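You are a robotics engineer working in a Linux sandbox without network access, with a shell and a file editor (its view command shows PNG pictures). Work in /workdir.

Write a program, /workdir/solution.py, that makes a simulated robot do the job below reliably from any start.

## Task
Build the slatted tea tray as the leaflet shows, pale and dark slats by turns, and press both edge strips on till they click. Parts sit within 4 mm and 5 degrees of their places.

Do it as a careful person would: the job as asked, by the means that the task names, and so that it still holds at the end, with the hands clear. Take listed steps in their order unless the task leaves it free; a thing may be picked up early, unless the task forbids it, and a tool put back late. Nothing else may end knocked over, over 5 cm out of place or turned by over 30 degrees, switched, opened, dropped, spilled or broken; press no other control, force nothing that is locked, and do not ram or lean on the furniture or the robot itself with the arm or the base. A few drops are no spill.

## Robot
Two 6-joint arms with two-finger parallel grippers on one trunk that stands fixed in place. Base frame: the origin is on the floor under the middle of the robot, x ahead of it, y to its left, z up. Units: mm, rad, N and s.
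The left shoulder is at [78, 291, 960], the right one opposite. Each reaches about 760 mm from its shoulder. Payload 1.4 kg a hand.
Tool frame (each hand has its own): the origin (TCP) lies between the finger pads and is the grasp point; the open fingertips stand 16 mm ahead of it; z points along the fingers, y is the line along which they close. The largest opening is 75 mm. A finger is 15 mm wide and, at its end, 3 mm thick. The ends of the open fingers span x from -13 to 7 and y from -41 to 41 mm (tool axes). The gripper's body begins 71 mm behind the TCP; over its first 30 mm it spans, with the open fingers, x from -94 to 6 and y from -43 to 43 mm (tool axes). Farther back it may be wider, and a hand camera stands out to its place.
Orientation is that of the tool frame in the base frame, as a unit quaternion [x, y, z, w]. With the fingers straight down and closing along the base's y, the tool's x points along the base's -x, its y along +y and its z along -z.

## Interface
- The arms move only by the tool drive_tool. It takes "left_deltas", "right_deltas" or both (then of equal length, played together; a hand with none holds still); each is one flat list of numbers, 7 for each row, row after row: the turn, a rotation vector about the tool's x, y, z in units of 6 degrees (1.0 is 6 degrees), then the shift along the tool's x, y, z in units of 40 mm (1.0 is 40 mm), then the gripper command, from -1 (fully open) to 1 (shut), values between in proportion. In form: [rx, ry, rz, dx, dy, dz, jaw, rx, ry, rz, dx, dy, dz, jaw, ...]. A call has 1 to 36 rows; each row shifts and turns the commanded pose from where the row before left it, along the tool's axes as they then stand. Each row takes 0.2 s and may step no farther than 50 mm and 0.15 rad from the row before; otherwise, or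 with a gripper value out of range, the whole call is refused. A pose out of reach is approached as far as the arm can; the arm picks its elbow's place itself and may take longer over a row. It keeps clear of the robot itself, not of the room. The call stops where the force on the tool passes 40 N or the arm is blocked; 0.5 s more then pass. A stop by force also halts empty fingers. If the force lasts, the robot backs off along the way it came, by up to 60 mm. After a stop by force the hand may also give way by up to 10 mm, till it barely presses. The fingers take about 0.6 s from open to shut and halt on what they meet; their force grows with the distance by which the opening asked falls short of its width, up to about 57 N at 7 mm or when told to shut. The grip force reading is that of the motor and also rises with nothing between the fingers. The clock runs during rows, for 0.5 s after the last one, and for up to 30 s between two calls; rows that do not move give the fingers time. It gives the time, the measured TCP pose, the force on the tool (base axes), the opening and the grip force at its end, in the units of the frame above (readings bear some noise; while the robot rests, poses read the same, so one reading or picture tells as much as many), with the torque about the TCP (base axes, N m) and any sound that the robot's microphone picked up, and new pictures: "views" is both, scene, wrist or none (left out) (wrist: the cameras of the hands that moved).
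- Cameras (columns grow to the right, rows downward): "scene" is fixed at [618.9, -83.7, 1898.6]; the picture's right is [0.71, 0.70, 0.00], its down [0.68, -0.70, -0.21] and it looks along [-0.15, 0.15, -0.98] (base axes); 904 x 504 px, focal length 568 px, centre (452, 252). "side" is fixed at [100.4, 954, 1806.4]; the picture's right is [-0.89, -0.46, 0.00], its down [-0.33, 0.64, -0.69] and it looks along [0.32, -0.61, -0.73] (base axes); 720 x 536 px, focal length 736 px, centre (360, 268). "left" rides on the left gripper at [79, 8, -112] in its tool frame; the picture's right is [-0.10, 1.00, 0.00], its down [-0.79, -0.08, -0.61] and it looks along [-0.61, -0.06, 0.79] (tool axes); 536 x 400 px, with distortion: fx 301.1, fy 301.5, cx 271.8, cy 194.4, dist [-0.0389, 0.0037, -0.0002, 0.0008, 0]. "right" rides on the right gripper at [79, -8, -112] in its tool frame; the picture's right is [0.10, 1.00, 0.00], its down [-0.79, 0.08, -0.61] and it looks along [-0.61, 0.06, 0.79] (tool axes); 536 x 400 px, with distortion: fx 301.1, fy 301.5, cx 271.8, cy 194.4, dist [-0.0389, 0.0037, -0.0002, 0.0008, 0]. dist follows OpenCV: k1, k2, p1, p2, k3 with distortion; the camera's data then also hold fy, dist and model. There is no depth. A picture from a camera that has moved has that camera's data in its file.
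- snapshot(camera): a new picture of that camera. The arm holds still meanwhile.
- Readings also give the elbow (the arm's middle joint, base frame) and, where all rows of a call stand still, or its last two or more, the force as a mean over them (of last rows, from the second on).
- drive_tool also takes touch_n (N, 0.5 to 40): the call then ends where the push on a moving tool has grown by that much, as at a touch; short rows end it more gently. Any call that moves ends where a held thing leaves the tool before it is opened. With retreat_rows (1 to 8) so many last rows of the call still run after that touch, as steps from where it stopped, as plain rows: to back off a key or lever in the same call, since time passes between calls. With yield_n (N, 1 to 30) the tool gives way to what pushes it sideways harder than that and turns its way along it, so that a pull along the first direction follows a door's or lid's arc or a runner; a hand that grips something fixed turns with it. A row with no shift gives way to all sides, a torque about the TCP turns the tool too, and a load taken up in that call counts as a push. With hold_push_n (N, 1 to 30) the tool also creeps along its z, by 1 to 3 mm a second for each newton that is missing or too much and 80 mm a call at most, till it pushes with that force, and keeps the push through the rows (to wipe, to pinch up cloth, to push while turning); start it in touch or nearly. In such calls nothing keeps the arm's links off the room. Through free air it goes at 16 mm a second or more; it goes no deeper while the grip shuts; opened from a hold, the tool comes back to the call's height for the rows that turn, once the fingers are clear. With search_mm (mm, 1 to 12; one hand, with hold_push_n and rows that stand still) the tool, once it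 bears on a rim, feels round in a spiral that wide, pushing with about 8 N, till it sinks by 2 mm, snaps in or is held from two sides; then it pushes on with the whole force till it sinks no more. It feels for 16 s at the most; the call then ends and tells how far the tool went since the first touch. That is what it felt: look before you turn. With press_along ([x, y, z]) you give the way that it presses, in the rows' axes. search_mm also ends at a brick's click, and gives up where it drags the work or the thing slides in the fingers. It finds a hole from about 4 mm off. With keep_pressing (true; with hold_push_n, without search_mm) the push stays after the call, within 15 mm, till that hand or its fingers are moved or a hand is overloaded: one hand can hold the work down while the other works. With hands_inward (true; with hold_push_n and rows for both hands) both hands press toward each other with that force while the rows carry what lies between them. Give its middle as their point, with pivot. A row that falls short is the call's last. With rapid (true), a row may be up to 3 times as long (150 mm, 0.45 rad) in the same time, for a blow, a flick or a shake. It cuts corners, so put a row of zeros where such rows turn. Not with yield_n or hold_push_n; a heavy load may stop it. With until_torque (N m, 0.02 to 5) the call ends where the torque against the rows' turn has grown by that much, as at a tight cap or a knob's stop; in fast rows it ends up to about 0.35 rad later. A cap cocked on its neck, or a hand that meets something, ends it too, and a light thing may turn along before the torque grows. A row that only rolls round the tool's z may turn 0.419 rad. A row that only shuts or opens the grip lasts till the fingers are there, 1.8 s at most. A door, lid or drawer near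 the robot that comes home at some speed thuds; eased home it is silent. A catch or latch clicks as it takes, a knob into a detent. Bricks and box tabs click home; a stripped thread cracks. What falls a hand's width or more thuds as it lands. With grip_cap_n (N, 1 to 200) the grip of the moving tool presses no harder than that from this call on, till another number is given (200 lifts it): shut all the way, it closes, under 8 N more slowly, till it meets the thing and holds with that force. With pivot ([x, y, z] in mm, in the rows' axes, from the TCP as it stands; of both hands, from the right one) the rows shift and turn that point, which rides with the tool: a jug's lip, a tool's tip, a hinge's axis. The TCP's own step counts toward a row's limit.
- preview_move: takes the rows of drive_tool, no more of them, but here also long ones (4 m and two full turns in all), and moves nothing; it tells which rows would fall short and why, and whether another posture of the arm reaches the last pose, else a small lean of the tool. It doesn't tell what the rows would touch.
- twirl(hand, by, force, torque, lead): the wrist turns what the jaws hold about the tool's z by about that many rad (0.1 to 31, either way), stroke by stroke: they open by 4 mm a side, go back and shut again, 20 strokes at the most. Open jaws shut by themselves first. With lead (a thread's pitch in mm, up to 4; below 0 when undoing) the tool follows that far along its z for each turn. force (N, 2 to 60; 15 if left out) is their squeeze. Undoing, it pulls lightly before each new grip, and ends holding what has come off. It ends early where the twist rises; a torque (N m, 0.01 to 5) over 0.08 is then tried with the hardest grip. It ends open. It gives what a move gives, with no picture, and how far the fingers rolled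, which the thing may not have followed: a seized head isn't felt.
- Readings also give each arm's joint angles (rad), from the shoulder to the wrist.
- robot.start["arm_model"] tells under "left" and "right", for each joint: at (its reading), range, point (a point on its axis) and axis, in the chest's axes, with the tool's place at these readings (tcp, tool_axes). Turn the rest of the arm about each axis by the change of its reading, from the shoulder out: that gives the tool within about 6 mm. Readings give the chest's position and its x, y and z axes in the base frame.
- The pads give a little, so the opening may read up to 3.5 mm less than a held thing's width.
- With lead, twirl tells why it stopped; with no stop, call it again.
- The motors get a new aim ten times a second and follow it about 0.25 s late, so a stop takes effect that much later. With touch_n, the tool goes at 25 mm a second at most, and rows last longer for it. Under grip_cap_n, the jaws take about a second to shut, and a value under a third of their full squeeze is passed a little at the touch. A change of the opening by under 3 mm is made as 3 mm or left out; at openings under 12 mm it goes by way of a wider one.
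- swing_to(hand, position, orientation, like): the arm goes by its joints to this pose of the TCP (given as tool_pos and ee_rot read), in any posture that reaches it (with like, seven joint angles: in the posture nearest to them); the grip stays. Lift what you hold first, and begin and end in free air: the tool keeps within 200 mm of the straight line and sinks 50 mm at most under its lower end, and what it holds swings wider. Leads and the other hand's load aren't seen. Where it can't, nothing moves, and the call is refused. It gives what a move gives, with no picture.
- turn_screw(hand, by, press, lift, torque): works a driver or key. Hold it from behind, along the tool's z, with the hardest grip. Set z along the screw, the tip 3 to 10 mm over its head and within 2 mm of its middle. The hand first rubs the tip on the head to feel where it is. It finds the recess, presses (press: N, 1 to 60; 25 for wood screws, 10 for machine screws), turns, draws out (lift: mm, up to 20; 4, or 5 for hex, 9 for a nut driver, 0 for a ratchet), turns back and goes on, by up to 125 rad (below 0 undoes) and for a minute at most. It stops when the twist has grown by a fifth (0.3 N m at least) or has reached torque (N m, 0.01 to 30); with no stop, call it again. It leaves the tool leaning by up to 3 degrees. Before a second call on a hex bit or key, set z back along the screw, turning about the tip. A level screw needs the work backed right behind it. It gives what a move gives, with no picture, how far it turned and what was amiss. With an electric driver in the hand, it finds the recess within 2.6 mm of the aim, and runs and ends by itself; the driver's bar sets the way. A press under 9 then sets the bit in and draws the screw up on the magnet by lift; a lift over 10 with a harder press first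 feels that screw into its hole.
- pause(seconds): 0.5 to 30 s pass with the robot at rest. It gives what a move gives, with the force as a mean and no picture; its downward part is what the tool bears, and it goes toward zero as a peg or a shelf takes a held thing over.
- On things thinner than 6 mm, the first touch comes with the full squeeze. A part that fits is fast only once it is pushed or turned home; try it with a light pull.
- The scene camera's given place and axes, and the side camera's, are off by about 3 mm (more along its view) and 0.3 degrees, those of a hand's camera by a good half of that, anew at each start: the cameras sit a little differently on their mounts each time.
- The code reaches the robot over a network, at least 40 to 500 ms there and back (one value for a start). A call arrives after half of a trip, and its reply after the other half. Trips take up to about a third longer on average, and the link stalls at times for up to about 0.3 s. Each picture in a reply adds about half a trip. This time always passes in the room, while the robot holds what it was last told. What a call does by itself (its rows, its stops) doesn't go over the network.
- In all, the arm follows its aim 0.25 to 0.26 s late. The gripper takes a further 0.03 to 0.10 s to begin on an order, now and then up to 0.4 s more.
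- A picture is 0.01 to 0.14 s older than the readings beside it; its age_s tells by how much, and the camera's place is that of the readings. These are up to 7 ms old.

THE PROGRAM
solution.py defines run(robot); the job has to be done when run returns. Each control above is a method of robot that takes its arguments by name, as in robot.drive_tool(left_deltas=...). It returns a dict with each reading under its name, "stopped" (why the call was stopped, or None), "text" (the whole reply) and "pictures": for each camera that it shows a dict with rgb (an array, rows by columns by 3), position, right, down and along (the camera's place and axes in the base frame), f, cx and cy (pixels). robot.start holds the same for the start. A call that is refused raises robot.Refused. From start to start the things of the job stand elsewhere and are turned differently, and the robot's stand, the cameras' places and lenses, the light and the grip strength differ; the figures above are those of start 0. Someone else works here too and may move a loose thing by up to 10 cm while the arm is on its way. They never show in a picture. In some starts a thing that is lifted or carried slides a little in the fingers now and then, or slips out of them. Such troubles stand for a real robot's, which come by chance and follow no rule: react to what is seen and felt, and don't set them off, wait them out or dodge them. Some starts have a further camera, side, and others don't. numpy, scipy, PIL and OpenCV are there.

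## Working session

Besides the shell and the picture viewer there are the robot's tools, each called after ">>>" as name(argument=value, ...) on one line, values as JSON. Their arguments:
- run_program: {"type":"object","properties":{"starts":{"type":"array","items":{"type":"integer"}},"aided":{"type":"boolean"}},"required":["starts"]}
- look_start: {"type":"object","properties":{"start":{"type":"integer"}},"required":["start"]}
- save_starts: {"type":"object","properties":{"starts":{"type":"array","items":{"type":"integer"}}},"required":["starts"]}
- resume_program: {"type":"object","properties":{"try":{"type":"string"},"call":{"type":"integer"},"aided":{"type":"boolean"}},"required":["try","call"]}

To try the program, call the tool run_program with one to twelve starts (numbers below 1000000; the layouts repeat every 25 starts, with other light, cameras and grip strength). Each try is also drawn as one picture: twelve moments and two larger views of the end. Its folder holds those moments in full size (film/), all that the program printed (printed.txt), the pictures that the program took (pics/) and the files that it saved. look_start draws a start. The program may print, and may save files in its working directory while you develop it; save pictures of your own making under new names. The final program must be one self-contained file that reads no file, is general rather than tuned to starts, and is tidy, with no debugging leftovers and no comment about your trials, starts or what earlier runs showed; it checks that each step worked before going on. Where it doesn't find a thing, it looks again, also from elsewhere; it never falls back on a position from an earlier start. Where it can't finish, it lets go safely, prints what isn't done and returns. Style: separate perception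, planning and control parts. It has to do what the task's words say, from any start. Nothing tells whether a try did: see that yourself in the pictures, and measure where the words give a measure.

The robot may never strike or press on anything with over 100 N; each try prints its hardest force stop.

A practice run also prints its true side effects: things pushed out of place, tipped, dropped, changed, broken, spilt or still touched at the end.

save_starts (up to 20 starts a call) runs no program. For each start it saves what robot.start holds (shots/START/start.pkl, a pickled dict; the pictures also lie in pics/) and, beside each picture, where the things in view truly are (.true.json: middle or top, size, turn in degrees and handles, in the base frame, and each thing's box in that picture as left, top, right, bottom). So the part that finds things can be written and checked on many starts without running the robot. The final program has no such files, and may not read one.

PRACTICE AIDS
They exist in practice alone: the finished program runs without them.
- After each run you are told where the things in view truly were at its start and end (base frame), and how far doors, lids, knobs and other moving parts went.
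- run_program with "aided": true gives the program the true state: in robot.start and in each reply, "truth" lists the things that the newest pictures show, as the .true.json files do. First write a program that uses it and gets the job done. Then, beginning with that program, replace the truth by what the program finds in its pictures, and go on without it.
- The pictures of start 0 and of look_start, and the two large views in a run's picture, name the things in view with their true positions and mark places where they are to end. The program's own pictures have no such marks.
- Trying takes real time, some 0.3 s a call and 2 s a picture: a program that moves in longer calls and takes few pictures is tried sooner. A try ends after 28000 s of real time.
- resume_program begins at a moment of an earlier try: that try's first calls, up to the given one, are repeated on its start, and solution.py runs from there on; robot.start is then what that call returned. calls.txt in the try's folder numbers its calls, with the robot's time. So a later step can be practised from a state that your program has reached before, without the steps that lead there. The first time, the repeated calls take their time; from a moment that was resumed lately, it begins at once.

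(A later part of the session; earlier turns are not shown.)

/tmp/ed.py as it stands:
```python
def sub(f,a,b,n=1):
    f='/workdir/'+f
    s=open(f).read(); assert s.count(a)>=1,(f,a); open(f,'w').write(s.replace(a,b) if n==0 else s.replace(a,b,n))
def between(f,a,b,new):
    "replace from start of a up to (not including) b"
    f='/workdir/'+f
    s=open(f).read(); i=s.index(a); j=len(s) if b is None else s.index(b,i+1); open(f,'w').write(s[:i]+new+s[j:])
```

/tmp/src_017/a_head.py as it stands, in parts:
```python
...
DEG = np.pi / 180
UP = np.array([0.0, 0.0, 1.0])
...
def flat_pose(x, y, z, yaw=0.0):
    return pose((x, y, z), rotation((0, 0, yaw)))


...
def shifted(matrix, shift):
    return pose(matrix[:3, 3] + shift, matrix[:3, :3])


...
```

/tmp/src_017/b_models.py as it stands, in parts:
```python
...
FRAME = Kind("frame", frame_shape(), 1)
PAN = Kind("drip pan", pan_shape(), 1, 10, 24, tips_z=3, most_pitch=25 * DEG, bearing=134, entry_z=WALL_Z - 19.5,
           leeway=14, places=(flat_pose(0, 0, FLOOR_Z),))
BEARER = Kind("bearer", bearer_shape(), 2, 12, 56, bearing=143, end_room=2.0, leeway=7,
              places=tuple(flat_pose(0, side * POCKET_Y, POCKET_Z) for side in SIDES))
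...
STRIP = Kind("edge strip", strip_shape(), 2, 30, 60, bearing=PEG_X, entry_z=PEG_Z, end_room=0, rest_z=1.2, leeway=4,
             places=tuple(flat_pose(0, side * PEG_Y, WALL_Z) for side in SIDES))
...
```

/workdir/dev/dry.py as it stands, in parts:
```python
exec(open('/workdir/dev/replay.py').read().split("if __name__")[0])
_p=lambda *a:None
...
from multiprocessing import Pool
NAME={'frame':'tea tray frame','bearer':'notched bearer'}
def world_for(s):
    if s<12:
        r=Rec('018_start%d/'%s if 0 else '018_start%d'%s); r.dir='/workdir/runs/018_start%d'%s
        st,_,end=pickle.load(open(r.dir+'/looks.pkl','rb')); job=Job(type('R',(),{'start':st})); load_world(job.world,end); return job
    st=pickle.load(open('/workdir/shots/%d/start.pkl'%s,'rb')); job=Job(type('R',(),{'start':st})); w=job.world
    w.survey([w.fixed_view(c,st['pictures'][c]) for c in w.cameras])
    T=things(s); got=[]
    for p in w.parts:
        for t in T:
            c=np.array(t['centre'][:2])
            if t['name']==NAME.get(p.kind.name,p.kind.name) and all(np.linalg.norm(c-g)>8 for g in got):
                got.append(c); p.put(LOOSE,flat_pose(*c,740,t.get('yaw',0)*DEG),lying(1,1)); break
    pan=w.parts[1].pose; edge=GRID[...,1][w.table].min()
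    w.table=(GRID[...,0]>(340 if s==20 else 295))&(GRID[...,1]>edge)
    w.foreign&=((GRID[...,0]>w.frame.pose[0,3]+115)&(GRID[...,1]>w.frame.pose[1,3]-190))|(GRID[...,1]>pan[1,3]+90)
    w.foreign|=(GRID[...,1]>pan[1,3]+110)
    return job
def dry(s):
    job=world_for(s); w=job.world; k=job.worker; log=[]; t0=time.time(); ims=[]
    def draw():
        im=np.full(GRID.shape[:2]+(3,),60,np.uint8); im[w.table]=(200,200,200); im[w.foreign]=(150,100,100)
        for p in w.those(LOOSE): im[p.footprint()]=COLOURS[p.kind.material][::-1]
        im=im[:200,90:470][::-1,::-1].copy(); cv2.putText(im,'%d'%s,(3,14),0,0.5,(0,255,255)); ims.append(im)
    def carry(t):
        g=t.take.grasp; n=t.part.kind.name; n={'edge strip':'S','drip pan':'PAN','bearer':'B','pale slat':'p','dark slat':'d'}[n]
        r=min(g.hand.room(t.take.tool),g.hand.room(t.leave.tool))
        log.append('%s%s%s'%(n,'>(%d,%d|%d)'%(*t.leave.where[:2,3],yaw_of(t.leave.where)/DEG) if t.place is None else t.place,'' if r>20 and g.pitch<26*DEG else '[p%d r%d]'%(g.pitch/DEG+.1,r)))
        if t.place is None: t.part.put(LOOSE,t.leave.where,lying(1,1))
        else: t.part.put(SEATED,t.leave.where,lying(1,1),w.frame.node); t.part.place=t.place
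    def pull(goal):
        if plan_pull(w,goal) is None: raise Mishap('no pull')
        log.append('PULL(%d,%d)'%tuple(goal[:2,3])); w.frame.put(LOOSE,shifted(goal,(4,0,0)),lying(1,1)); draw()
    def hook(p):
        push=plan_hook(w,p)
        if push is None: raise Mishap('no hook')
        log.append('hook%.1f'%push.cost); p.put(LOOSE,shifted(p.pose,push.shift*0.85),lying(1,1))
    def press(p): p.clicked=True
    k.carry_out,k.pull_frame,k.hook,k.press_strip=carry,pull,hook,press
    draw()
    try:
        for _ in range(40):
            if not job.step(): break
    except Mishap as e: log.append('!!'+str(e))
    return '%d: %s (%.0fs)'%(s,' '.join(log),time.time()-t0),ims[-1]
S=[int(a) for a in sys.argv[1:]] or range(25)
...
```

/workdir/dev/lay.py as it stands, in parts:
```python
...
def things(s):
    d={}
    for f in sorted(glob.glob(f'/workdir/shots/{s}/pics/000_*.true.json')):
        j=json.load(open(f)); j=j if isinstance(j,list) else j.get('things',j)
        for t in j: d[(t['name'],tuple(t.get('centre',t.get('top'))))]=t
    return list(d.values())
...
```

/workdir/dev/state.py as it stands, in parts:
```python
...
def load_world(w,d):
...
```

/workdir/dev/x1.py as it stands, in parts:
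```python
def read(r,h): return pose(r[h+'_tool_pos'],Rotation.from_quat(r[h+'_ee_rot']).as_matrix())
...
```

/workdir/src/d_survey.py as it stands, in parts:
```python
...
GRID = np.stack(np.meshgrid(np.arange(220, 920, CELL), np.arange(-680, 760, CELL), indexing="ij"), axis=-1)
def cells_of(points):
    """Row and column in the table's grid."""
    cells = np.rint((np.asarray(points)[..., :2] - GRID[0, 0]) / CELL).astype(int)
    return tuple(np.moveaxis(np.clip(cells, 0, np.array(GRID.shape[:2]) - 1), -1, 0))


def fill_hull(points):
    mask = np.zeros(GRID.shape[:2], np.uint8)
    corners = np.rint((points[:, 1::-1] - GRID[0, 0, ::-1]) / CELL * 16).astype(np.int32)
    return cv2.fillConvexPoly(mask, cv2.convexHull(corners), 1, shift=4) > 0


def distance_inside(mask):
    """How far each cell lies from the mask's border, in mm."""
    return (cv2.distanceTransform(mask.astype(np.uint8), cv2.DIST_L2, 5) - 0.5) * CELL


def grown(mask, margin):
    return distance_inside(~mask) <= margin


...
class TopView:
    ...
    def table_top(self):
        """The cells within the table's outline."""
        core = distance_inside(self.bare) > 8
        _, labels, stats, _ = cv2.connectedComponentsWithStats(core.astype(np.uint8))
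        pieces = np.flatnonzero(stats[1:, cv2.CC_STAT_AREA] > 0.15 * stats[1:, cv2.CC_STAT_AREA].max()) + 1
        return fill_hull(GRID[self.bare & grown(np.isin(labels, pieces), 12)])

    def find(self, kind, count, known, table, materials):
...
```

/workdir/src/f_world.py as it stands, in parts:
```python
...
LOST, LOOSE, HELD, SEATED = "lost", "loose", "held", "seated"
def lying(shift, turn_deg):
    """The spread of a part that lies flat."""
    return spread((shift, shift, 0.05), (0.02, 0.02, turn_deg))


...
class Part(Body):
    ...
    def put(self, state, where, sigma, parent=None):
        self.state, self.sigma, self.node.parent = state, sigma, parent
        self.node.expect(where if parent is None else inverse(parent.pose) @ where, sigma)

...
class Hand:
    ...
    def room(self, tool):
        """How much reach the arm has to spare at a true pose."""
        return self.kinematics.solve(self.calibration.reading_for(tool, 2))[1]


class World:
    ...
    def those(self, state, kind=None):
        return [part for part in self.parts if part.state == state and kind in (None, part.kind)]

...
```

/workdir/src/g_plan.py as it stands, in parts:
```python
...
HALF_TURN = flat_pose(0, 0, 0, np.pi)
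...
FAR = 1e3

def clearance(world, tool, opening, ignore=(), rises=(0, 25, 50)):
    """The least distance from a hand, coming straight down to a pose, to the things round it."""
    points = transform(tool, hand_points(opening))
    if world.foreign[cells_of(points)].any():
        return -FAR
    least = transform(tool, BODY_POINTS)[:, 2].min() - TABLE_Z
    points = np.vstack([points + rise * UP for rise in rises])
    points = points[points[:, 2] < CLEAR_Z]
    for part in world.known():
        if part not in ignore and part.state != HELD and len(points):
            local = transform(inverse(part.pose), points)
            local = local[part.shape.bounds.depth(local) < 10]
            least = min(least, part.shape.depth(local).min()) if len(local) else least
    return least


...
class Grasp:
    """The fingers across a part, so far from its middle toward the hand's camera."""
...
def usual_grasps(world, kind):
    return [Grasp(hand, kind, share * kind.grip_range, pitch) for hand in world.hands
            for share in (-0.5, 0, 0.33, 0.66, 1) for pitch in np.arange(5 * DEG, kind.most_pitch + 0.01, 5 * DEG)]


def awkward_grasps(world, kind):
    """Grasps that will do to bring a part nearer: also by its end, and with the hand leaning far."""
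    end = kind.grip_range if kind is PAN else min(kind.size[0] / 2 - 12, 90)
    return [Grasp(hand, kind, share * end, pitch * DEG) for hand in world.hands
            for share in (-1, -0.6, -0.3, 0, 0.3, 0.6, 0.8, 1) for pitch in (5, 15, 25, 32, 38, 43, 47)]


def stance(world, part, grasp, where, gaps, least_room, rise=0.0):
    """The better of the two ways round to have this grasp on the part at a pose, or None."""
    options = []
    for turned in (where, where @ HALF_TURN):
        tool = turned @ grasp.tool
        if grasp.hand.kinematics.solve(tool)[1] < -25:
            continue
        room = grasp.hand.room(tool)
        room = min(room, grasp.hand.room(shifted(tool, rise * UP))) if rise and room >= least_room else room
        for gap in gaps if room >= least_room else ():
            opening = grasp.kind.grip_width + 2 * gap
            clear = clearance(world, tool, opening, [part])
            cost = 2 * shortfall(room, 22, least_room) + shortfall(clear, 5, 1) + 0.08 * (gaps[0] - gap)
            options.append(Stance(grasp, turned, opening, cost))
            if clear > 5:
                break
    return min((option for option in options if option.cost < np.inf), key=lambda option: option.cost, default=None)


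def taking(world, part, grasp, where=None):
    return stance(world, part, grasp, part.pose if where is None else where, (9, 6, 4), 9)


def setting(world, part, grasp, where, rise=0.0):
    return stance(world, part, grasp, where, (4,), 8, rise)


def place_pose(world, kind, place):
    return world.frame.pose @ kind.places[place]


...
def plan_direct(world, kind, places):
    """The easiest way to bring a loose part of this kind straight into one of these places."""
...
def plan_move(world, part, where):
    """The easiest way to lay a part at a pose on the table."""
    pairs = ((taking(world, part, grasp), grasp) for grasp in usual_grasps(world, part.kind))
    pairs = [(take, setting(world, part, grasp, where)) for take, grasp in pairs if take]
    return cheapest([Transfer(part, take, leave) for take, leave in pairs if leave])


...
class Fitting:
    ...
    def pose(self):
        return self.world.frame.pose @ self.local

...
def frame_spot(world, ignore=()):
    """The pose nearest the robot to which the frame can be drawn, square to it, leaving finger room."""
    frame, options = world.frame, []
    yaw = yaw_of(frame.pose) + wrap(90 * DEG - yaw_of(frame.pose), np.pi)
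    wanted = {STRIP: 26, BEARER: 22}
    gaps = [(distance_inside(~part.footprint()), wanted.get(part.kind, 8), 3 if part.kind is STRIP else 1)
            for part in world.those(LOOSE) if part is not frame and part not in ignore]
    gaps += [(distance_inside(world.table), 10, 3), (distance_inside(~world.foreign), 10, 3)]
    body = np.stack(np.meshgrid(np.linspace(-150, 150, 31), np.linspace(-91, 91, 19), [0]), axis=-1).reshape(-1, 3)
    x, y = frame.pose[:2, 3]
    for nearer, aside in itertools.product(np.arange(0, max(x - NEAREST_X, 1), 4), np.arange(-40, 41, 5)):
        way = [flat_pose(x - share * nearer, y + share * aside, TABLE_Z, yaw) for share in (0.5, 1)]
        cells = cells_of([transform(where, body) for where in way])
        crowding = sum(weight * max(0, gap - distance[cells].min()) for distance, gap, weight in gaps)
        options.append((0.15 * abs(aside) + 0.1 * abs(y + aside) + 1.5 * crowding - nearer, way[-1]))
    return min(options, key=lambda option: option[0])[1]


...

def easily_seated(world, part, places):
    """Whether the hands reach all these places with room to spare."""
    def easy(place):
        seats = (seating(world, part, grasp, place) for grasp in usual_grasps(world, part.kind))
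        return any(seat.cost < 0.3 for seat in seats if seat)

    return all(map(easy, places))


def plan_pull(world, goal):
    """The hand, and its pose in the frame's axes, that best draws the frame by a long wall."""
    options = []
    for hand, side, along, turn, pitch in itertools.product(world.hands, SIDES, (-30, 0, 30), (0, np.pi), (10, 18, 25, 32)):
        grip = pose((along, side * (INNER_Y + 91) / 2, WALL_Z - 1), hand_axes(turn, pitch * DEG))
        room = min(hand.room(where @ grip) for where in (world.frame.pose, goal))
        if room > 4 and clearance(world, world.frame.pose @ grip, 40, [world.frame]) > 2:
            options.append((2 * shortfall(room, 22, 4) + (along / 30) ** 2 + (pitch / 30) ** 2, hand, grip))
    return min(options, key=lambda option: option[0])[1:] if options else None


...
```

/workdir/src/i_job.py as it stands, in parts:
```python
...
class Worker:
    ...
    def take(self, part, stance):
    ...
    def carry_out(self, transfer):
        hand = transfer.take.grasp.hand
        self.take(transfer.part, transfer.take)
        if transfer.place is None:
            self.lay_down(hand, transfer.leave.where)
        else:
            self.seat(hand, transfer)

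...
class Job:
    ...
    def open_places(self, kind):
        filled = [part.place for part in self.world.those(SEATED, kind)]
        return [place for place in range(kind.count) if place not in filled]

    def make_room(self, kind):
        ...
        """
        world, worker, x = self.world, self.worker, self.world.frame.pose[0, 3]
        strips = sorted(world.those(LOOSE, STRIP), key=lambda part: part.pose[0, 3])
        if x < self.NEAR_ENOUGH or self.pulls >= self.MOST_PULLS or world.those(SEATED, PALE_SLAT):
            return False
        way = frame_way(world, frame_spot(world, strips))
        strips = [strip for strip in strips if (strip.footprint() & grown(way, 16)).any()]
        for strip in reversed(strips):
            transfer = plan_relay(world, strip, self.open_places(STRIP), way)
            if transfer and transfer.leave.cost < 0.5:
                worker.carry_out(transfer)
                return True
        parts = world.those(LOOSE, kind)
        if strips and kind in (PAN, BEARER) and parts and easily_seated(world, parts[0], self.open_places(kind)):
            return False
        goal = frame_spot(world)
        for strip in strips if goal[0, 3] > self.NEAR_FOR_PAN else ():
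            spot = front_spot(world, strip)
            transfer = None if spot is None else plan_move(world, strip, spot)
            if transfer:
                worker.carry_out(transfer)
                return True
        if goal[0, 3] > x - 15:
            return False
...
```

View /tmp/lay.png

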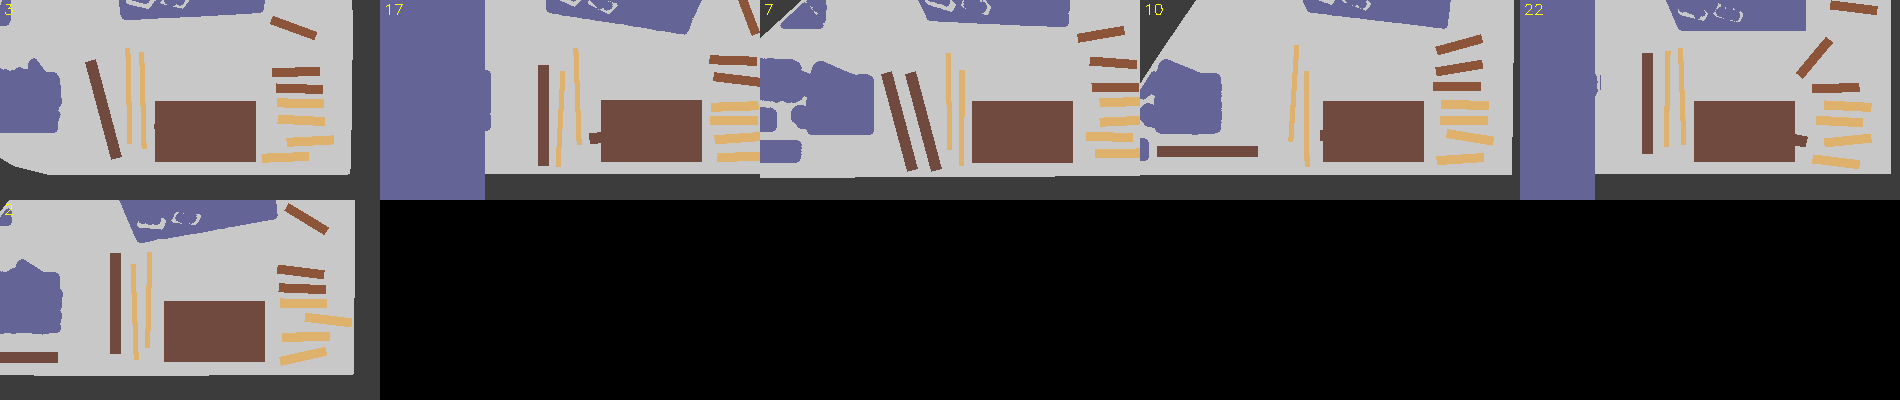

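```bash
cd /workdir && python3 - <<'E'
import sys; sys.path.insert(0,'/workdir/dev')
from ed import *
sub('src/g_plan.py','''        crowding = sum(weight * max(0, gap - distance[cells].min()) for distance, gap, weight in gaps)
        options.append((0.15 * abs(aside) + 0.1 * abs(y + aside) + 1.5 * crowding - nearer, way[-1]))
''','''        lacks = [(max(0, gap - distance[cells].min()), gap, weight) for distance, gap, weight in gaps]
        crowding = sum(weight * lack + FAR * (lack > gap) for lack, gap, weight in lacks)
        options.append((0.15 * abs(aside) + 0.1 * abs(y + aside) + 1.5 * crowding - nearer, way[-1]))
''')
between('src/g_plan.py','def easily_seated','def plan_pull','')
sub('src/i_job.py','''        parts = world.those(LOOSE, kind)
        if strips and kind in (PAN, BEARER) and parts and easily_seated(world, parts[0], self.open_places(kind)):
            return False
''','''        transfer = plan_direct(world, kind, self.open_places(kind)) if strips and kind in (PAN, BEARER) else None
        if transfer and transfer.leave.grasp.hand.room(transfer.leave.tool) > 18:
            worker.carry_out(transfer)
            return True
''')
sub('src/i_job.py','self.open_places(STRIP), way)','self.open_places(STRIP), grown(way, 12))')
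sub('src/d_survey.py','''        return fill_hull(GRID[self.bare & grown(np.isin(labels, pieces), 12)])
''','''        return np.pad(fill_hull(GRID[self.bare & grown(np.isin(labels, pieces), 12)])[1:-1, 1:-1], 1)
''')
sub('src/g_plan.py','''    options = []
    for (offset, way, reach, cost), lean, spin in''','''    on_table, options = distance_inside(world.table) > 30, []
    pushes = [push for push in pushes if on_table[cells_of(part.pose[:3, 3] + push[1] * push[2])]]
    for (offset, way, reach, cost), lean, spin in''')
sub('dev/dry.py',"load_world(job.world,end); return job","load_world(job.world,end); job.world.table=np.pad(job.world.table[1:-1,1:-1],1); return job")
E
grep -n "def plan_pull" -B6 src/g_plan.py; dev/b; time OMP_NUM_THREADS=1 python3 dev/dry.py 3 17 7 10 22 2 4 20
```

```text
310-
311-def frame_way(world, goal):
312-    """The cells over which the frame passes on its way to a goal."""
313-    return fill_hull(np.vstack([transform(where, FRAME.shape.bounds.corners) for where in (world.frame.pose, goal)]))
314-
315-
316:def plan_pull(world, goal):
2300 lines
3: PAN0 S>(490,418|14) S>(472,472|14) PULL(419,106) B0 B1 p1 p2 p3 p>(400,-104|-15) p0 d2 hook0.4 d1 hook2.7 d>(436,-86|0)[p47 r15] d0 S0 S1 (33s)
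17: S>(322,-87|-90) S>(370,-87|-90) PULL(505,-87) hook1.6 S>(472,238|0) PULL(457,-87) PAN0 S>(472,292|0) PULL(421,-87) B0 B1 p1 p2 p0 p3 d0[p15 r13] hook0.2 d1 hook3.1 d>(508,-320|0)[p47 r23] d2 S0[p10 r18] S>(454,148|14) S1[p30 r26] (64s)
7: S>(316,-59|-90) hook1.6 hook1.6 S>(454,238|14)[p43 r25] PULL(450,-59) PAN0 S>(454,310|14) PULL(418,-59) B0 B1 p1 p2 p3 p0 d0 hook0.2 d1 hook1.2 hook0.3 d2 S0 S1[p30 r14] (57s)
10: S>(364,526|90) PAN0 B0 S>(318,28|90) S>(508,328|0) PULL(419,28) B1 p2 p3 p1 p0[p30 r14] d1 hook0.2 d2 hook0.9 d0[p25 r17] S0 S1[p30 r74] (46s)
22: S>(322,61|-90) S>(370,61|-90) PULL(504,61) PAN0 S>(508,346|0) S>(490,400|0) PULL(420,56) B0 B1 p2 p3 p1 p>(382,-140|0) p0[p20 r19] d2 hook1.8 d1 hook6.4 hook1.7 hook0.4 d0[p30 r24] S0 S1[p30 r62] (41s)
2: S>(318,83|-90) S>(366,83|-90) PULL(499,83) PAN0 S>(508,382|0) S>(490,436|0) PULL(419,83) B0 B1 p1 p0 p2 p>(400,-122|-15) p3 d0 d1[p30 r9] hook3.0 d>(382,-122|-15)[p47 r17] d2[p15 r19] S1 S0[p30 r57] (48s)
4: S>(318,135|-90) S>(366,135|-90) PULL(499,135) PAN0 S>(472,436|14) S>(454,490|14) PULL(419,135) B0 B1 p0 p1 p2[p30 r13] p>(400,-68|0) p3 d0 hook0.8 d1[p30 r18] hook3.3 d>(400,-68|0)[p47 r17] d2 S0 S1 (52s)
20: S>(366,108|-90) S>(414,108|-90) PULL(547,98) PAN0 S>(508,382|0) S>(508,436|0) PULL(443,98) B0 B1 p3 p2 p1[p30 r15] p>(436,-104|-15) p0 d2 hook1.3 d1 hook2.3 hook0.4 d>(436,-104|-15) d0 S0 S1[p30 r52] (21s)
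real	2m10.668s
user	3m20.524s
sys	0m1.240s
```

```bash
cd /workdir && sed -i "s/log.append('hook%.1f'%push.cost)/log.append('hook:%s%.1f'%(p.kind.name[:6],push.cost))/" dev/dry.py && sed -i "s/^    draw()$/    draw(); log.append('F(%d,%d)'%tuple(w.frame.pose[:2,3]))/; s/,ims\[-1\]$/,ims[int(os.environ.get('IM',-1))]/" dev/dry.py && sed -i '1a import os' dev/dry.py && IM=0 OMP_NUM_THREADS=1 python3 dev/dry.py 7 17 && python3 -c "
import cv2; im=cv2.imread('/tmp/lay.png')[:,:760]; cv2.imwrite('/tmp/lay.png',cv2.resize(im,None,fx=2,fy=2))"
```

```text
7: F(546,-59) S>(316,-59|-90) hook:drip p1.6 hook:drip p1.6 S>(454,238|14)[p43 r25] PULL(450,-59) PAN0 S>(454,310|14) PULL(418,-59) B0 B1 p1 p2 p3 p0 d0 hook:dark s0.2 d1 hook:dark s1.2 hook:dark s0.3 d2 S0 S1[p30 r14] (28s)
17: F(569,-87) S>(322,-87|-90) S>(370,-87|-90) PULL(505,-87) hook:drip p1.6 S>(472,238|0) PULL(457,-87) PAN0 S>(472,292|0) PULL(421,-87) B0 B1 p1 p2 p0 p3 d0[p15 r13] hook:dark s0.2 d1 hook:dark s3.1 d>(508,-320|0)[p47 r23] d2 S0[p10 r18] S>(454,148|14) S1[p30 r26] (26s)
```

View /tmp/lay.png

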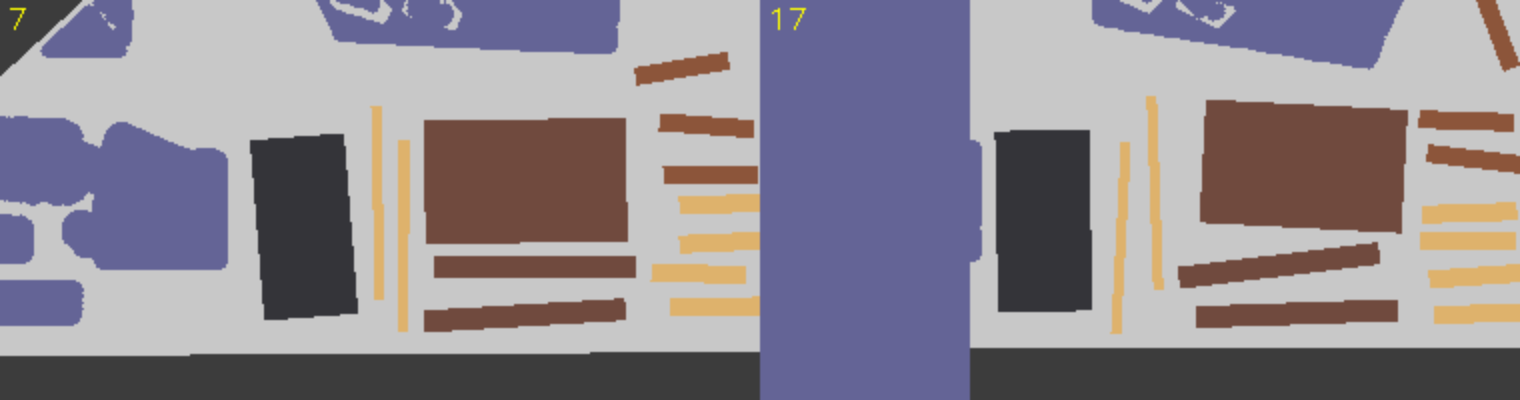

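```bash
cd /workdir && cat > /tmp/q.py <<'E'
src=open('/workdir/dev/dry.py').read().split("def dry(s)")[0]
exec(src)
job=world_for(7); w=job.world; pan=w.parts[1]; L=w.hands[0]
for x in (480,500,520):
  for y in (-90,-60,-30,0,30):
    w.frame.put(LOOSE,flat_pose(x,y,740,np.pi/2),lying(1,1)); out=[]
    for pitch in (20,25,30,35):
        g=Grasp(L,PAN,24,pitch*DEG); best=-99
        for t in (np.eye(4),HALF_TURN):
            tool=place_pose(w,PAN,0)@t@g.tool
            r=min(L.room(tool),L.room(shifted(tool,53*UP)))
            if r>best: best=r; c=clearance(w,tool,18,[pan])
        out.append('p%d r%.0f c%.0f'%(pitch,best,c))
    print(x,y,out)
import glob
for s in range(25):
    T=things(s); print(s,[ (t['name'][:5],np.round(t['centre'][:2]).tolist()) for t in T if t['name'] in('tea tray frame','drip pan')])
E
OMP_NUM_THREADS=1 python3 /tmp/q.py
```

```text
480 -90 ['p20 r-10 c3', 'p25 r3 c3', 'p30 r17 c3', 'p35 r30 c3']
480 -60 ['p20 r6 c3', 'p25 r19 c3', 'p30 r32 c3', 'p35 r44 c3']
480 -30 ['p20 r22 c3', 'p25 r34 c3', 'p30 r45 c3', 'p35 r56 c3']
480 0 ['p20 r36 c3', 'p25 r47 c3', 'p30 r57 c3', 'p35 r66 c3']
480 30 ['p20 r44 c3', 'p25 r51 c3', 'p30 r59 c3', 'p35 r66 c3']
500 -90 ['p20 r-26 c3', 'p25 r-13 c3', 'p30 r-0 c3', 'p35 r13 c3']
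500 -60 ['p20 r-10 c3', 'p25 r2 c3', 'p30 r14 c3', 'p35 r26 c3']
500 -30 ['p20 r5 c3', 'p25 r16 c3', 'p30 r27 c3', 'p35 r38 c3']
500 0 ['p20 r18 c3', 'p25 r29 c3', 'p30 r39 c3', 'p35 r49 c3']
500 30 ['p20 r31 c3', 'p25 r40 c3', 'p30 r49 c3', 'p35 r57 c3']
520 -90 ['p20 r-42 c3', 'p25 r-30 c3', 'p30 r-17 c3', 'p35 r-5 c3']
520 -60 ['p20 r-27 c3', 'p25 r-15 c3', 'p30 r-3 c3', 'p35 r8 c3']
520 -30 ['p20 r-12 c3', 'p25 r-1 c3', 'p30 r9 c3', 'p35 r20 c3']
520 0 ['p20 r1 c3', 'p25 r11 c3', 'p30 r21 c3', 'p35 r30 c3']
520 30 ['p20 r13 c3', 'p25 r21 c3', 'p30 r30 c3', 'p35 r38 c3']
0 [('tea t', [542.0, 103.0]), ('drip ', [523.0, 425.0])]
1 [('tea t', [568.0, 3.0]), ('drip ', [516.0, 352.0])]
2 [('tea t', [573.0, 84.0]), ('drip ', [450.0, 453.0])]
3 [('tea t', [585.0, 88.0]), ('drip ', [473.0, 448.0])]
4 [('tea t', [573.0, 137.0]), ('drip ', [490.0, 491.0])]
5 [('tea t', [578.0, 133.0]), ('drip ', [495.0, 497.0])]
6 [('tea t', [581.0, 38.0]), ('drip ', [461.0, 378.0])]
7 [('tea t', [550.0, -53.0]), ('drip ', [481.0, 280.0])]
8 [('tea t', [564.0, 32.0]), ('drip ', [549.0, 410.0])]
9 [('tea t', [582.0, 35.0]), ('drip ', [452.0, 405.0])]
10 [('tea t', [547.0, 37.0]), ('drip ', [543.0, 394.0])]
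11 [('tea t', [559.0, 53.0]), ('drip ', [560.0, 390.0])]
12 [('tea t', [566.0, 27.0]), ('drip ', [570.0, 399.0])]
13 [('tea t', [564.0, -10.0]), ('drip ', [575.0, 352.0])]
14 [('tea t', [582.0, 18.0]), ('drip ', [542.0, 400.0])]
15 [('tea t', [543.0, 47.0]), ('drip ', [495.0, 392.0])]
16 [('tea t', [554.0, 51.0]), ('drip ', [489.0, 390.0])]
17 [('tea t', [569.0, -87.0]), ('drip ', [487.0, 303.0])]
18 [('tea t', [543.0, 148.0]), ('drip ', [454.0, 504.0])]
19 [('tea t', [586.0, 83.0]), ('drip ', [498.0, 433.0])]
20 [('tea t', [643.0, 108.0]), ('drip ', [544.0, 447.0])]
21 [('tea t', [551.0, 47.0]), ('drip ', [493.0, 392.0])]
22 [('tea t', [572.0, 61.0]), ('drip ', [462.0, 394.0])]
23 [('tea t', [568.0, 89.0]), ('drip ', [576.0, 436.0])]
24 [('tea t', [550.0, 100.0]), ('drip ', [507.0, 445.0])]
```

```bash
cd /workdir && python3 - <<'E'
import sys; sys.path.insert(0,'/workdir/dev')
from ed import *
sub('src/b_models.py','most_pitch=25 * DEG','most_pitch=35 * DEG')
sub('src/g_plan.py','''    pairs = ((taking(world, part, grasp), grasp) for grasp in usual_grasps(world, part.kind))
    pairs = [(take, setting(world, part, grasp, where)) for take, grasp in pairs if take]
''','''    takes = (taking(world, part, grasp) for grasp in usual_grasps(world, part.kind) + awkward_grasps(world, part.kind))
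    pairs = [(take, setting(world, part, take.grasp, where)) for take in takes if take]
''')
sub('src/g_plan.py','''        options.append((0.15 * abs(aside) + 0.1 * abs(y + aside) + 1.5 * crowding - nearer, way[-1]))
''','''        off_centre = 0.1 * abs(y + aside) + 0.4 * max(0, abs(y + aside - 50) - 80)
        options.append((0.15 * abs(aside) + off_centre + 1.5 * crowding - nearer, way[-1]))
''')
E
dev/b; time OMP_NUM_THREADS=1 python3 dev/dry.py
```

```text
2301 lines
0: F(543,104) S>(328,454|90) PAN0 S>(526,382|0) PULL(419,104) B0 B1 p3 p2 p1[p30 r16] p>(400,-104|-15) p0 d2 hook:dark s1.1 d1 d>(400,-104|-15)[p47 r16] d0 S1 S0 (17s)
1: F(568,10) S>(316,10|-90) S>(364,10|-90) PULL(496,10) PAN0 S>(508,292|0) S>(508,346|0) PULL(420,10) B0 B>(490,202|-15) B1 p1 p2 p0 p3 d0 hook:dark s0.3 d1 hook:dark s1.9 hook:dark s0.4 d2 S1 S0[p30 r50] (32s)
2: F(575,83) S>(318,83|-90) S>(366,83|-90) PULL(499,83) PAN0 S>(508,382|0) S>(490,436|0) PULL(419,83) B0 B1 p1 p0 p2 p>(400,-122|-15) p3 d0 d1[p30 r9] hook:dark s3.0 d>(382,-122|-15)[p47 r17] d2[p15 r19] S1 S0[p30 r57] (31s)
3: F(587,96) PAN0[p30 r26] S>(490,418|14) S>(472,472|14) PULL(419,106) B0 B1 p1 p2 p3 p>(400,-104|-15) p0 d2 hook:dark s0.4 d1 hook:dark s2.7 d>(436,-86|0)[p47 r15] d0 S0 S1 (21s)
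4: F(575,135) S>(318,135|-90) S>(366,135|-90) PULL(499,130) PAN0 S>(472,436|14) S>(454,490|14) PULL(419,130) B0 B1 p0 p1 p2[p30 r13] p>(400,-68|0) p3 d0 hook:dark s0.8 d1[p30 r19] hook:dark s3.3 d>(400,-68|0)[p47 r17] d2 S0 S1 (31s)
5: F(573,136) PAN0[p30 r22] S>(490,436|0) S>(472,490|0) PULL(421,126) B0 B1 p0 p1[p15 r19] p2 p>(400,-68|0) p3 d0 d>(382,-68|0)[p43 r10] d1 hook:dark s2.2 hook:dark s0.4 d>(400,-68|0) d2 S0 S1 (19s)
6: F(582,36) S>(318,36|-90) S>(366,36|-90) PULL(502,36) PAN0 S>(508,328|0) S>(508,382|0) PULL(418,36) B0 B1 p1 p2 p0 p3[p30 r19] d0 hook:dark s0.2 d1 hook:dark s3.0 hook:dark s2.0 d2[p30 r19] S1 S0[p30 r69] (26s)
7: F(546,-59) S>(316,-59|-90) S>(364,-59|90) PULL(498,-59) PAN0[p35 r28] S>(454,220|0) S>(454,274|0) PULL(418,-59) B0 B1 p1 p2 p3 p0 d0 hook:dark s0.2 d1 hook:dark s1.2 hook:dark s0.3 d2 S0 S1[p30 r14] (28s)
8: F(567,31) S>(322,31|-90) S>(370,31|-90) PULL(503,31) PAN0 S>(508,364|0) S>(490,418|0) PULL(419,36) B0 B1 p1 p2 p0 p3[p30 r18] d0 hook:dark s0.1 d1 d>(364,-194|-45)[p38 r23] d2 S1 S0[p30 r62] (25s)
9: F(588,25) S>(322,25|-90) S>(370,25|-90) PULL(504,25) PAN0 S>(508,346|0) S>(490,400|0) PULL(420,25) B0 B1 p2 p3 p1 p0[p30 r17] d1 hook:dark s0.2 d2 hook:dark s2.4 hook:dark s1.2 d0 S0 S1[p30 r65] (26s)
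10: F(547,28) S>(364,526|90) PAN0 B0 S>(318,28|90) S>(508,328|0) PULL(419,28) B1 p2 p3 p1 p0[p30 r14] d1 hook:dark s0.2 d2 hook:dark s0.9 d0[p25 r17] S0 S1[p30 r74] (26s)
11: F(557,57) S>(364,544|90) PAN0[p30 r29] S>(508,346|0) PULL(421,57) B0 B1 p2 p3 p1 p>(400,-140|0) p0 d2 hook:dark s0.3 d1 hook:dark s0.7 d0[p30 r22] S0 S1[p30 r67] (16s)
12: F(566,27) S>(322,27|-90) S>(370,27|-90) PULL(502,27) PAN0 S>(508,346|0) S>(490,400|0) PULL(422,27) B0 B1 p2 p1 p3 p0[p30 r20] d1 hook:dark s0.2 d2 hook:dark s1.2 d0 S0 S1[p30 r57] (27s)
13: F(564,-10) S>(322,-10|-90) S>(370,-10|-90) PULL(504,-10) PAN0 S>(508,292|0) S>(508,346|0) PULL(420,-10) B0 B1 p1 p2 p3 p0 d1 hook:dark s0.1 d2 hook:dark s2.8 hook:dark s2.0 d0[p30 r19] S0 S1[p30 r45] (26s)
14: F(582,18) S>(322,18|-90) S>(370,18|-90) PULL(502,18) PAN0 S>(508,346|0) S>(490,400|0) PULL(422,18) B0 B1 p1 p2 p0 p3[p30 r24] d0 hook:dark s0.3 d1 d>(436,238|14)[p47 r24] d2 S1 S0[p30 r54] (28s)
15: F(543,47) PAN0[p30 r28] S>(508,328|0) S>(508,382|0) PULL(419,47) B0 B>(490,238|-15) B1 p2 p3 p1 p>(382,-158|-15) p0 d1 hook:dark s0.2 d2 d>(382,-158|-15)[p43 r28] d0 S0 S1[p30 r63] (19s)
16: F(554,51) PAN0[p35 r26] S>(508,328|0) S>(508,382|0) PULL(422,51) B0 B1 p2 p3 p1 p>(382,-158|-15) p0 d2 hook:dark s1.9 d1 d>(382,-158|-15)[p47 r14] d0 S0 S1[p30 r62] (18s)
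17: F(569,-87) S>(322,-87|-90) S>(370,-87|-90) PULL(505,-47) PAN0[p30 r26] S>(472,238|0) S>(472,292|0) PULL(421,-52) B0 B1 p1 p2 p3 p0 d0[p15 r13] hook:dark s0.2 d1 hook:dark s3.1 d>(508,-320|0)[p47 r23] d2 S0 S1[p30 r26] (25s)
18: F(543,148) PAN0 S>(472,472|14) S>(454,526|14) PULL(419,128) B0 B1 p1 p3 p2 p>(400,-68|0) p0 d2 hook:dark s1.0 d1[p30 r23] hook:dark s1.3 hook:dark s0.3 d0[p30 r18] S0 S1 (19s)
19: F(586,83) S>(322,83|-90) S>(370,83|-90) PULL(502,83) PAN0 S>(472,382|0) S>(490,436|0) PULL(422,83) B0 B1 p2 p3 p1[p30 r28] p>(400,-122|-15) p0 d2 hook:dark s0.3 d1 d>(382,-122|-15)[p47 r26] d0 S0 S1[p10 r19] (26s)
20: F(643,108) S>(366,108|-90) S>(414,108|-90) PULL(547,98) PAN0 S>(508,382|0) S>(508,436|0) PULL(443,98) B0 B1 p3 p2 p1[p30 r15] p>(436,-104|-15) p0 d2 hook:dark s1.3 d1 hook:dark s2.3 hook:dark s0.4 d>(436,-104|-15) d0 S0 S1[p30 r52] (27s)
21: F(551,47) PAN0[p30 r29] S>(508,328|0) S>(508,382|0) PULL(419,47) B0 B1 p2 p3 p1 p>(382,-158|-15) p0 d1 hook:dark s0.3 d2 hook:dark s2.1 hook:dark s0.4 d0 S0 S1[p30 r63] (16s)
22: F(572,61) S>(322,61|-90) S>(370,61|-90) PULL(504,61) PAN0 S>(508,346|0) S>(490,400|0) PULL(420,56) B0 B1 p2 p3 p1 p>(382,-140|0) p0[p20 r19] d2 hook:dark s1.8 d1 hook:dark s6.4 hook:dark s1.7 hook:dark s0.4 d0[p30 r24] S0 S1[p30 r62] (21s)
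23: F(568,89) S>(322,89|-90) S>(370,89|-90) PULL(504,89) PAN0 S>(508,382|0) S>(490,436|0) PULL(420,89) B0 B1 p2 p3 p1[p30 r24] p>(400,-104|0) p0 d2 hook:dark s0.5 d1 d>(382,-122|-15)[p47 r18] d0 S0 S1 (23s)
24: F(550,100) PAN0 S>(490,418|14) S>(472,472|14) PULL(422,100) B0 B1 p2 p3 p1[p30 r21] p>(400,-104|-15) p0 d2 d1[p30 r18] hook:dark s2.7 hook:dark s1.9 d0[p25 r18] S0 S1[p30 r60] (9s)
real	3m19.377s
user	6m32.921s
sys	0m1.199s
```

```bash
cd /workdir && sed -i 's/def clearance(world, tool, opening, ignore=(), rises=(0, 25, 50)):/def clearance(world, tool, opening, ignore=()):/; s/points = np.vstack(\[points + rise \* UP for rise in rises\])/points = np.vstack([points + rise * UP for rise in (4, 25, 50)])/' src/g_plan.py && grep -n "rises" src/*.py; dev/b; time OMP_NUM_THREADS=1 python3 dev/dry.py 1 7 15 22; cat dev/trace.py
```

```text
2301 lines
1: F(568,10) S>(316,10|-90) S>(364,10|-90) PULL(496,10) PAN0 S>(508,292|0) S>(508,346|0) PULL(420,10) B0 B1 p0 p1 p2 p3 d1 hook:dark s0.3 d0 hook:dark s1.9 hook:dark s0.4 d2 S1 S0 (24s)
7: F(546,-59) S>(316,-59|-90) S>(364,-59|90) PULL(498,-59) PAN0[p35 r28] S>(454,220|0) S>(454,274|0) PULL(418,-59) B0 B1 p1 p2 p3 p0 d2 hook:dark s0.2 d1 hook:dark s1.2 hook:dark s0.3 d0 S0 S1[p30 r23] (23s)
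15: F(543,47) PAN0[p30 r28] S>(508,328|0) S>(508,382|0) PULL(419,47) B0 B1 p2 p3 p1 p>(382,-158|-15) p0 d1 hook:dark s0.2 d2 d>(382,-158|-15)[p43 r28] d0 S0 S1 (12s)
22: F(572,61) S>(322,61|-90) S>(370,61|-90) PULL(504,61) PAN0 S>(508,346|0) S>(490,400|0) PULL(420,56) B0 B1 p2 p3 p1 p>(382,-140|0) p0[p20 r19] d2 d>(382,-140|0)[p32 r11] d1 hook:dark s6.4 hook:dark s1.7 hook:dark s0.4 d0[p30 r24] S0 S1 (13s)
import pickle, time, traceback, os
np.set_printoptions(precision=1, suppress=True, linewidth=220)
_T={'t':0,'n':0,'calls':0,'depth':0,'w':None,'looks':[]}
_L=open('trace.txt','w') if __name__!='__main__' and 'Rec' not in globals() and os.environ.get('OFFLINE') is None else None
def _p(*a): print('%6.1f #%d'%(_T['t'],_T['calls']),' '*_T['depth'],*a,file=_L,flush=True)
def _d(P): return '(%.1f %.1f %.1f|%.1f)'%(*P[:3,3],yaw_of(P)/DEG)
def _s(x):
    if isinstance(x,Part): return x.kind.name+_d(x.pose)
    if isinstance(x,(Hand,Kind)): return x.name
    if isinstance(x,Transfer): return '%s %s off%.0f p%.0f open%.0f ->%s pl%s c%.1f/%.1f'%(_s(x.part),x.take.grasp.hand.name,x.take.grasp.offset,x.take.grasp.pitch/DEG,x.take.opening,_d(x.leave.where),x.place,x.take.cost,x.leave.cost)
    if isinstance(x,Push): return 'push %s %s %s by %s c%.1f'%(x.hand.name,x.tool[:3,3],np.array(hand_angles(x.tool[:3,:3]))/DEG,x.shift,x.cost)
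    if isinstance(x,np.ndarray) and x.shape==(4,4): return _d(x)
    if isinstance(x,float): return '%.1f'%x
    return str(x) if isinstance(x,(int,bool,np.bool_,str)) else ''
def _trace(cls,name,after=None):
    f=getattr(cls,name)
    def g(self,*a,**k):
        if not after: _p(name,*[_s(x) for x in a])
        _T['depth']+=1
        try: r=f(self,*a,**k)
        except Mishap as e:
            if not hasattr(e,'told'): e.told=1; _p('MISHAP',e)
            raise
        finally: _T['depth']-=1
        if after: after(self,r,*a,**k)
        return r
    setattr(cls,name,g)
for n in ('survey','look_round','carry_out','pull_frame','hook','press_strip','_work_in','recover','put_down'): _trace(Worker,n)
def _after_drive(self,r,*a,**k):
    h=self.hand; e=miss_between(self.command,h.reading); line=''
    w=_T['w']
    if h.load and _T.get('local') is not None: line=str(_T['local'].offsets().ravel())
    snd=['HEARD '+self.heard] if self.heard else []
    _p('.',h.name[0],h.pose[:3,3],'e',e[:3],e[3:]/DEG,'F',self.force,'o%.1f'%h.opening,line,*snd)
_trace(Arm,'drive',_after_drive)
_fi=Fitting.__init__
def _finit(self,*a): _fi(self,*a); _T['local']=_T['fit']=self
Fitting.__init__=_finit
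_trace(Arm,'follow')
_trace(Hand,'_move_tool',lambda self,r,s:_p('tool',self.name,s))
_fs=World._follow_slide
def _follow(self,part,views):
    g=part.node.mean; t=time.time(); _fs(self,part,views)
    if part.node.mean is not g:
        s=step_between(g,part.node.mean); _p('SLID',s[:3],s[3:]/DEG,'%.1fs'%(time.time()-t))
World._follow_slide=_follow
_lg=Worker.let_go
def _let(self,*a): _T['local']=None; _T['last']=a[0].load; return _lg(self,*a)
Worker.let_go=_let
_acc=World._accept
def _accept(self,views,outlines):
    ch={h.name[0]:step_between(h.node.mean,h.node.local) for h in views}
    im=overlay(views,outlines)
    mv={p:step_between(p.node.mean,p.node.local) for p in self.known()}
    r=_acc(self,views,outlines); _T['n']+=1
    cv2.imwrite('look%03d.jpg'%_T['n'],im)
    line=' '.join('%s%s%s'%(k,v[:3],v[3:]/DEG) for k,v in ch.items())
    ms=' '.join('%s%d'%(p.kind.name[:2],p.match*100)+('*' if np.linalg.norm(mv[p][:3])>1.5 else '') for p in self.known() if p.match is not None and (p.match<0.75 or p.state==HELD or p.kind is FRAME or np.linalg.norm(mv[p][:3])>1.5))
    for p in self.those(SEATED):
        if p.match is not None and p is _T.get('last'): line+=' seat%s'%_T['fit'].offsets().ravel()
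    for h in views:
        if h.load:
            line+=' grip%s%s'%(mv[h.load][:3],mv[h.load][3:]/DEG)
            if _T.get('local') is not None: line+=' off'+str(_T['local'].offsets().ravel())
    lw=_T.get('lw')
    if lw: line+=' M%s'%('-' if lw.match is None else '%d'%(lw.match*100))
    _p('LOOK',_T['n'],'ok' if r else 'FAILED',line,ms)
    return r
World._accept=_accept
_tk=Worker.take
def _take(self,*a): _T['last']=_T['local']=None; return _tk(self,*a)
Worker.take=_take
_lk=World.look
def _look(self,pictures,lengthwise=None):
    _T['lw']=lengthwise
    _T['looks'].append((dump_world(self),{h.name:dict(p,rgb=int(p['rgb'].sum())) for h,p in pictures.items()},self.parts.index(lengthwise) if lengthwise else None))
    return _lk(self,pictures,lengthwise)
World.look=_look
_trace(World,'seek',lambda self,r,v:_p('SURVEY',*[_s(p) if p.state==LOOSE else p.state for p in self.parts]))
_ph=plan_hook
def plan_hook(*a):
    r=_ph(*a); _p(_s(r)); return r
class _Robot:
    def __init__(s,r): s.r=r; s.start=r.start; s.Refused=r.Refused
    def __getattr__(s,n):
        def g(**k):
            r=getattr(s.r,n)(**k); _T['calls']+=1; _T['t']=r.get('t',_T['t']); return r
        return g
_wi=Worker.__init__
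def _init(self,robot): _wi(self,robot); _T['w']=self
Worker.__init__=_init
Job.MOST_MISHAPS=6
_run=run
def run(robot):
    t=time.time()
    try: _run(_Robot(robot))
    except Exception as e: _p(traceback.format_exc()); print('EXC',repr(e))
    w=_T['w'].world
    pickle.dump((robot.start,_T['looks'],dump_world(w)),open('looks.pkl','wb'))
    print('END cpu %.0f wall %.0f'%(time.process_time(),time.time()-t),[p.state for p in w.parts].count(SEATED),'seated',sum(p.clicked for p in w.parts),'clicked')
real	0m34.809s
user	1m1.650s
sys	0m0.384s
```

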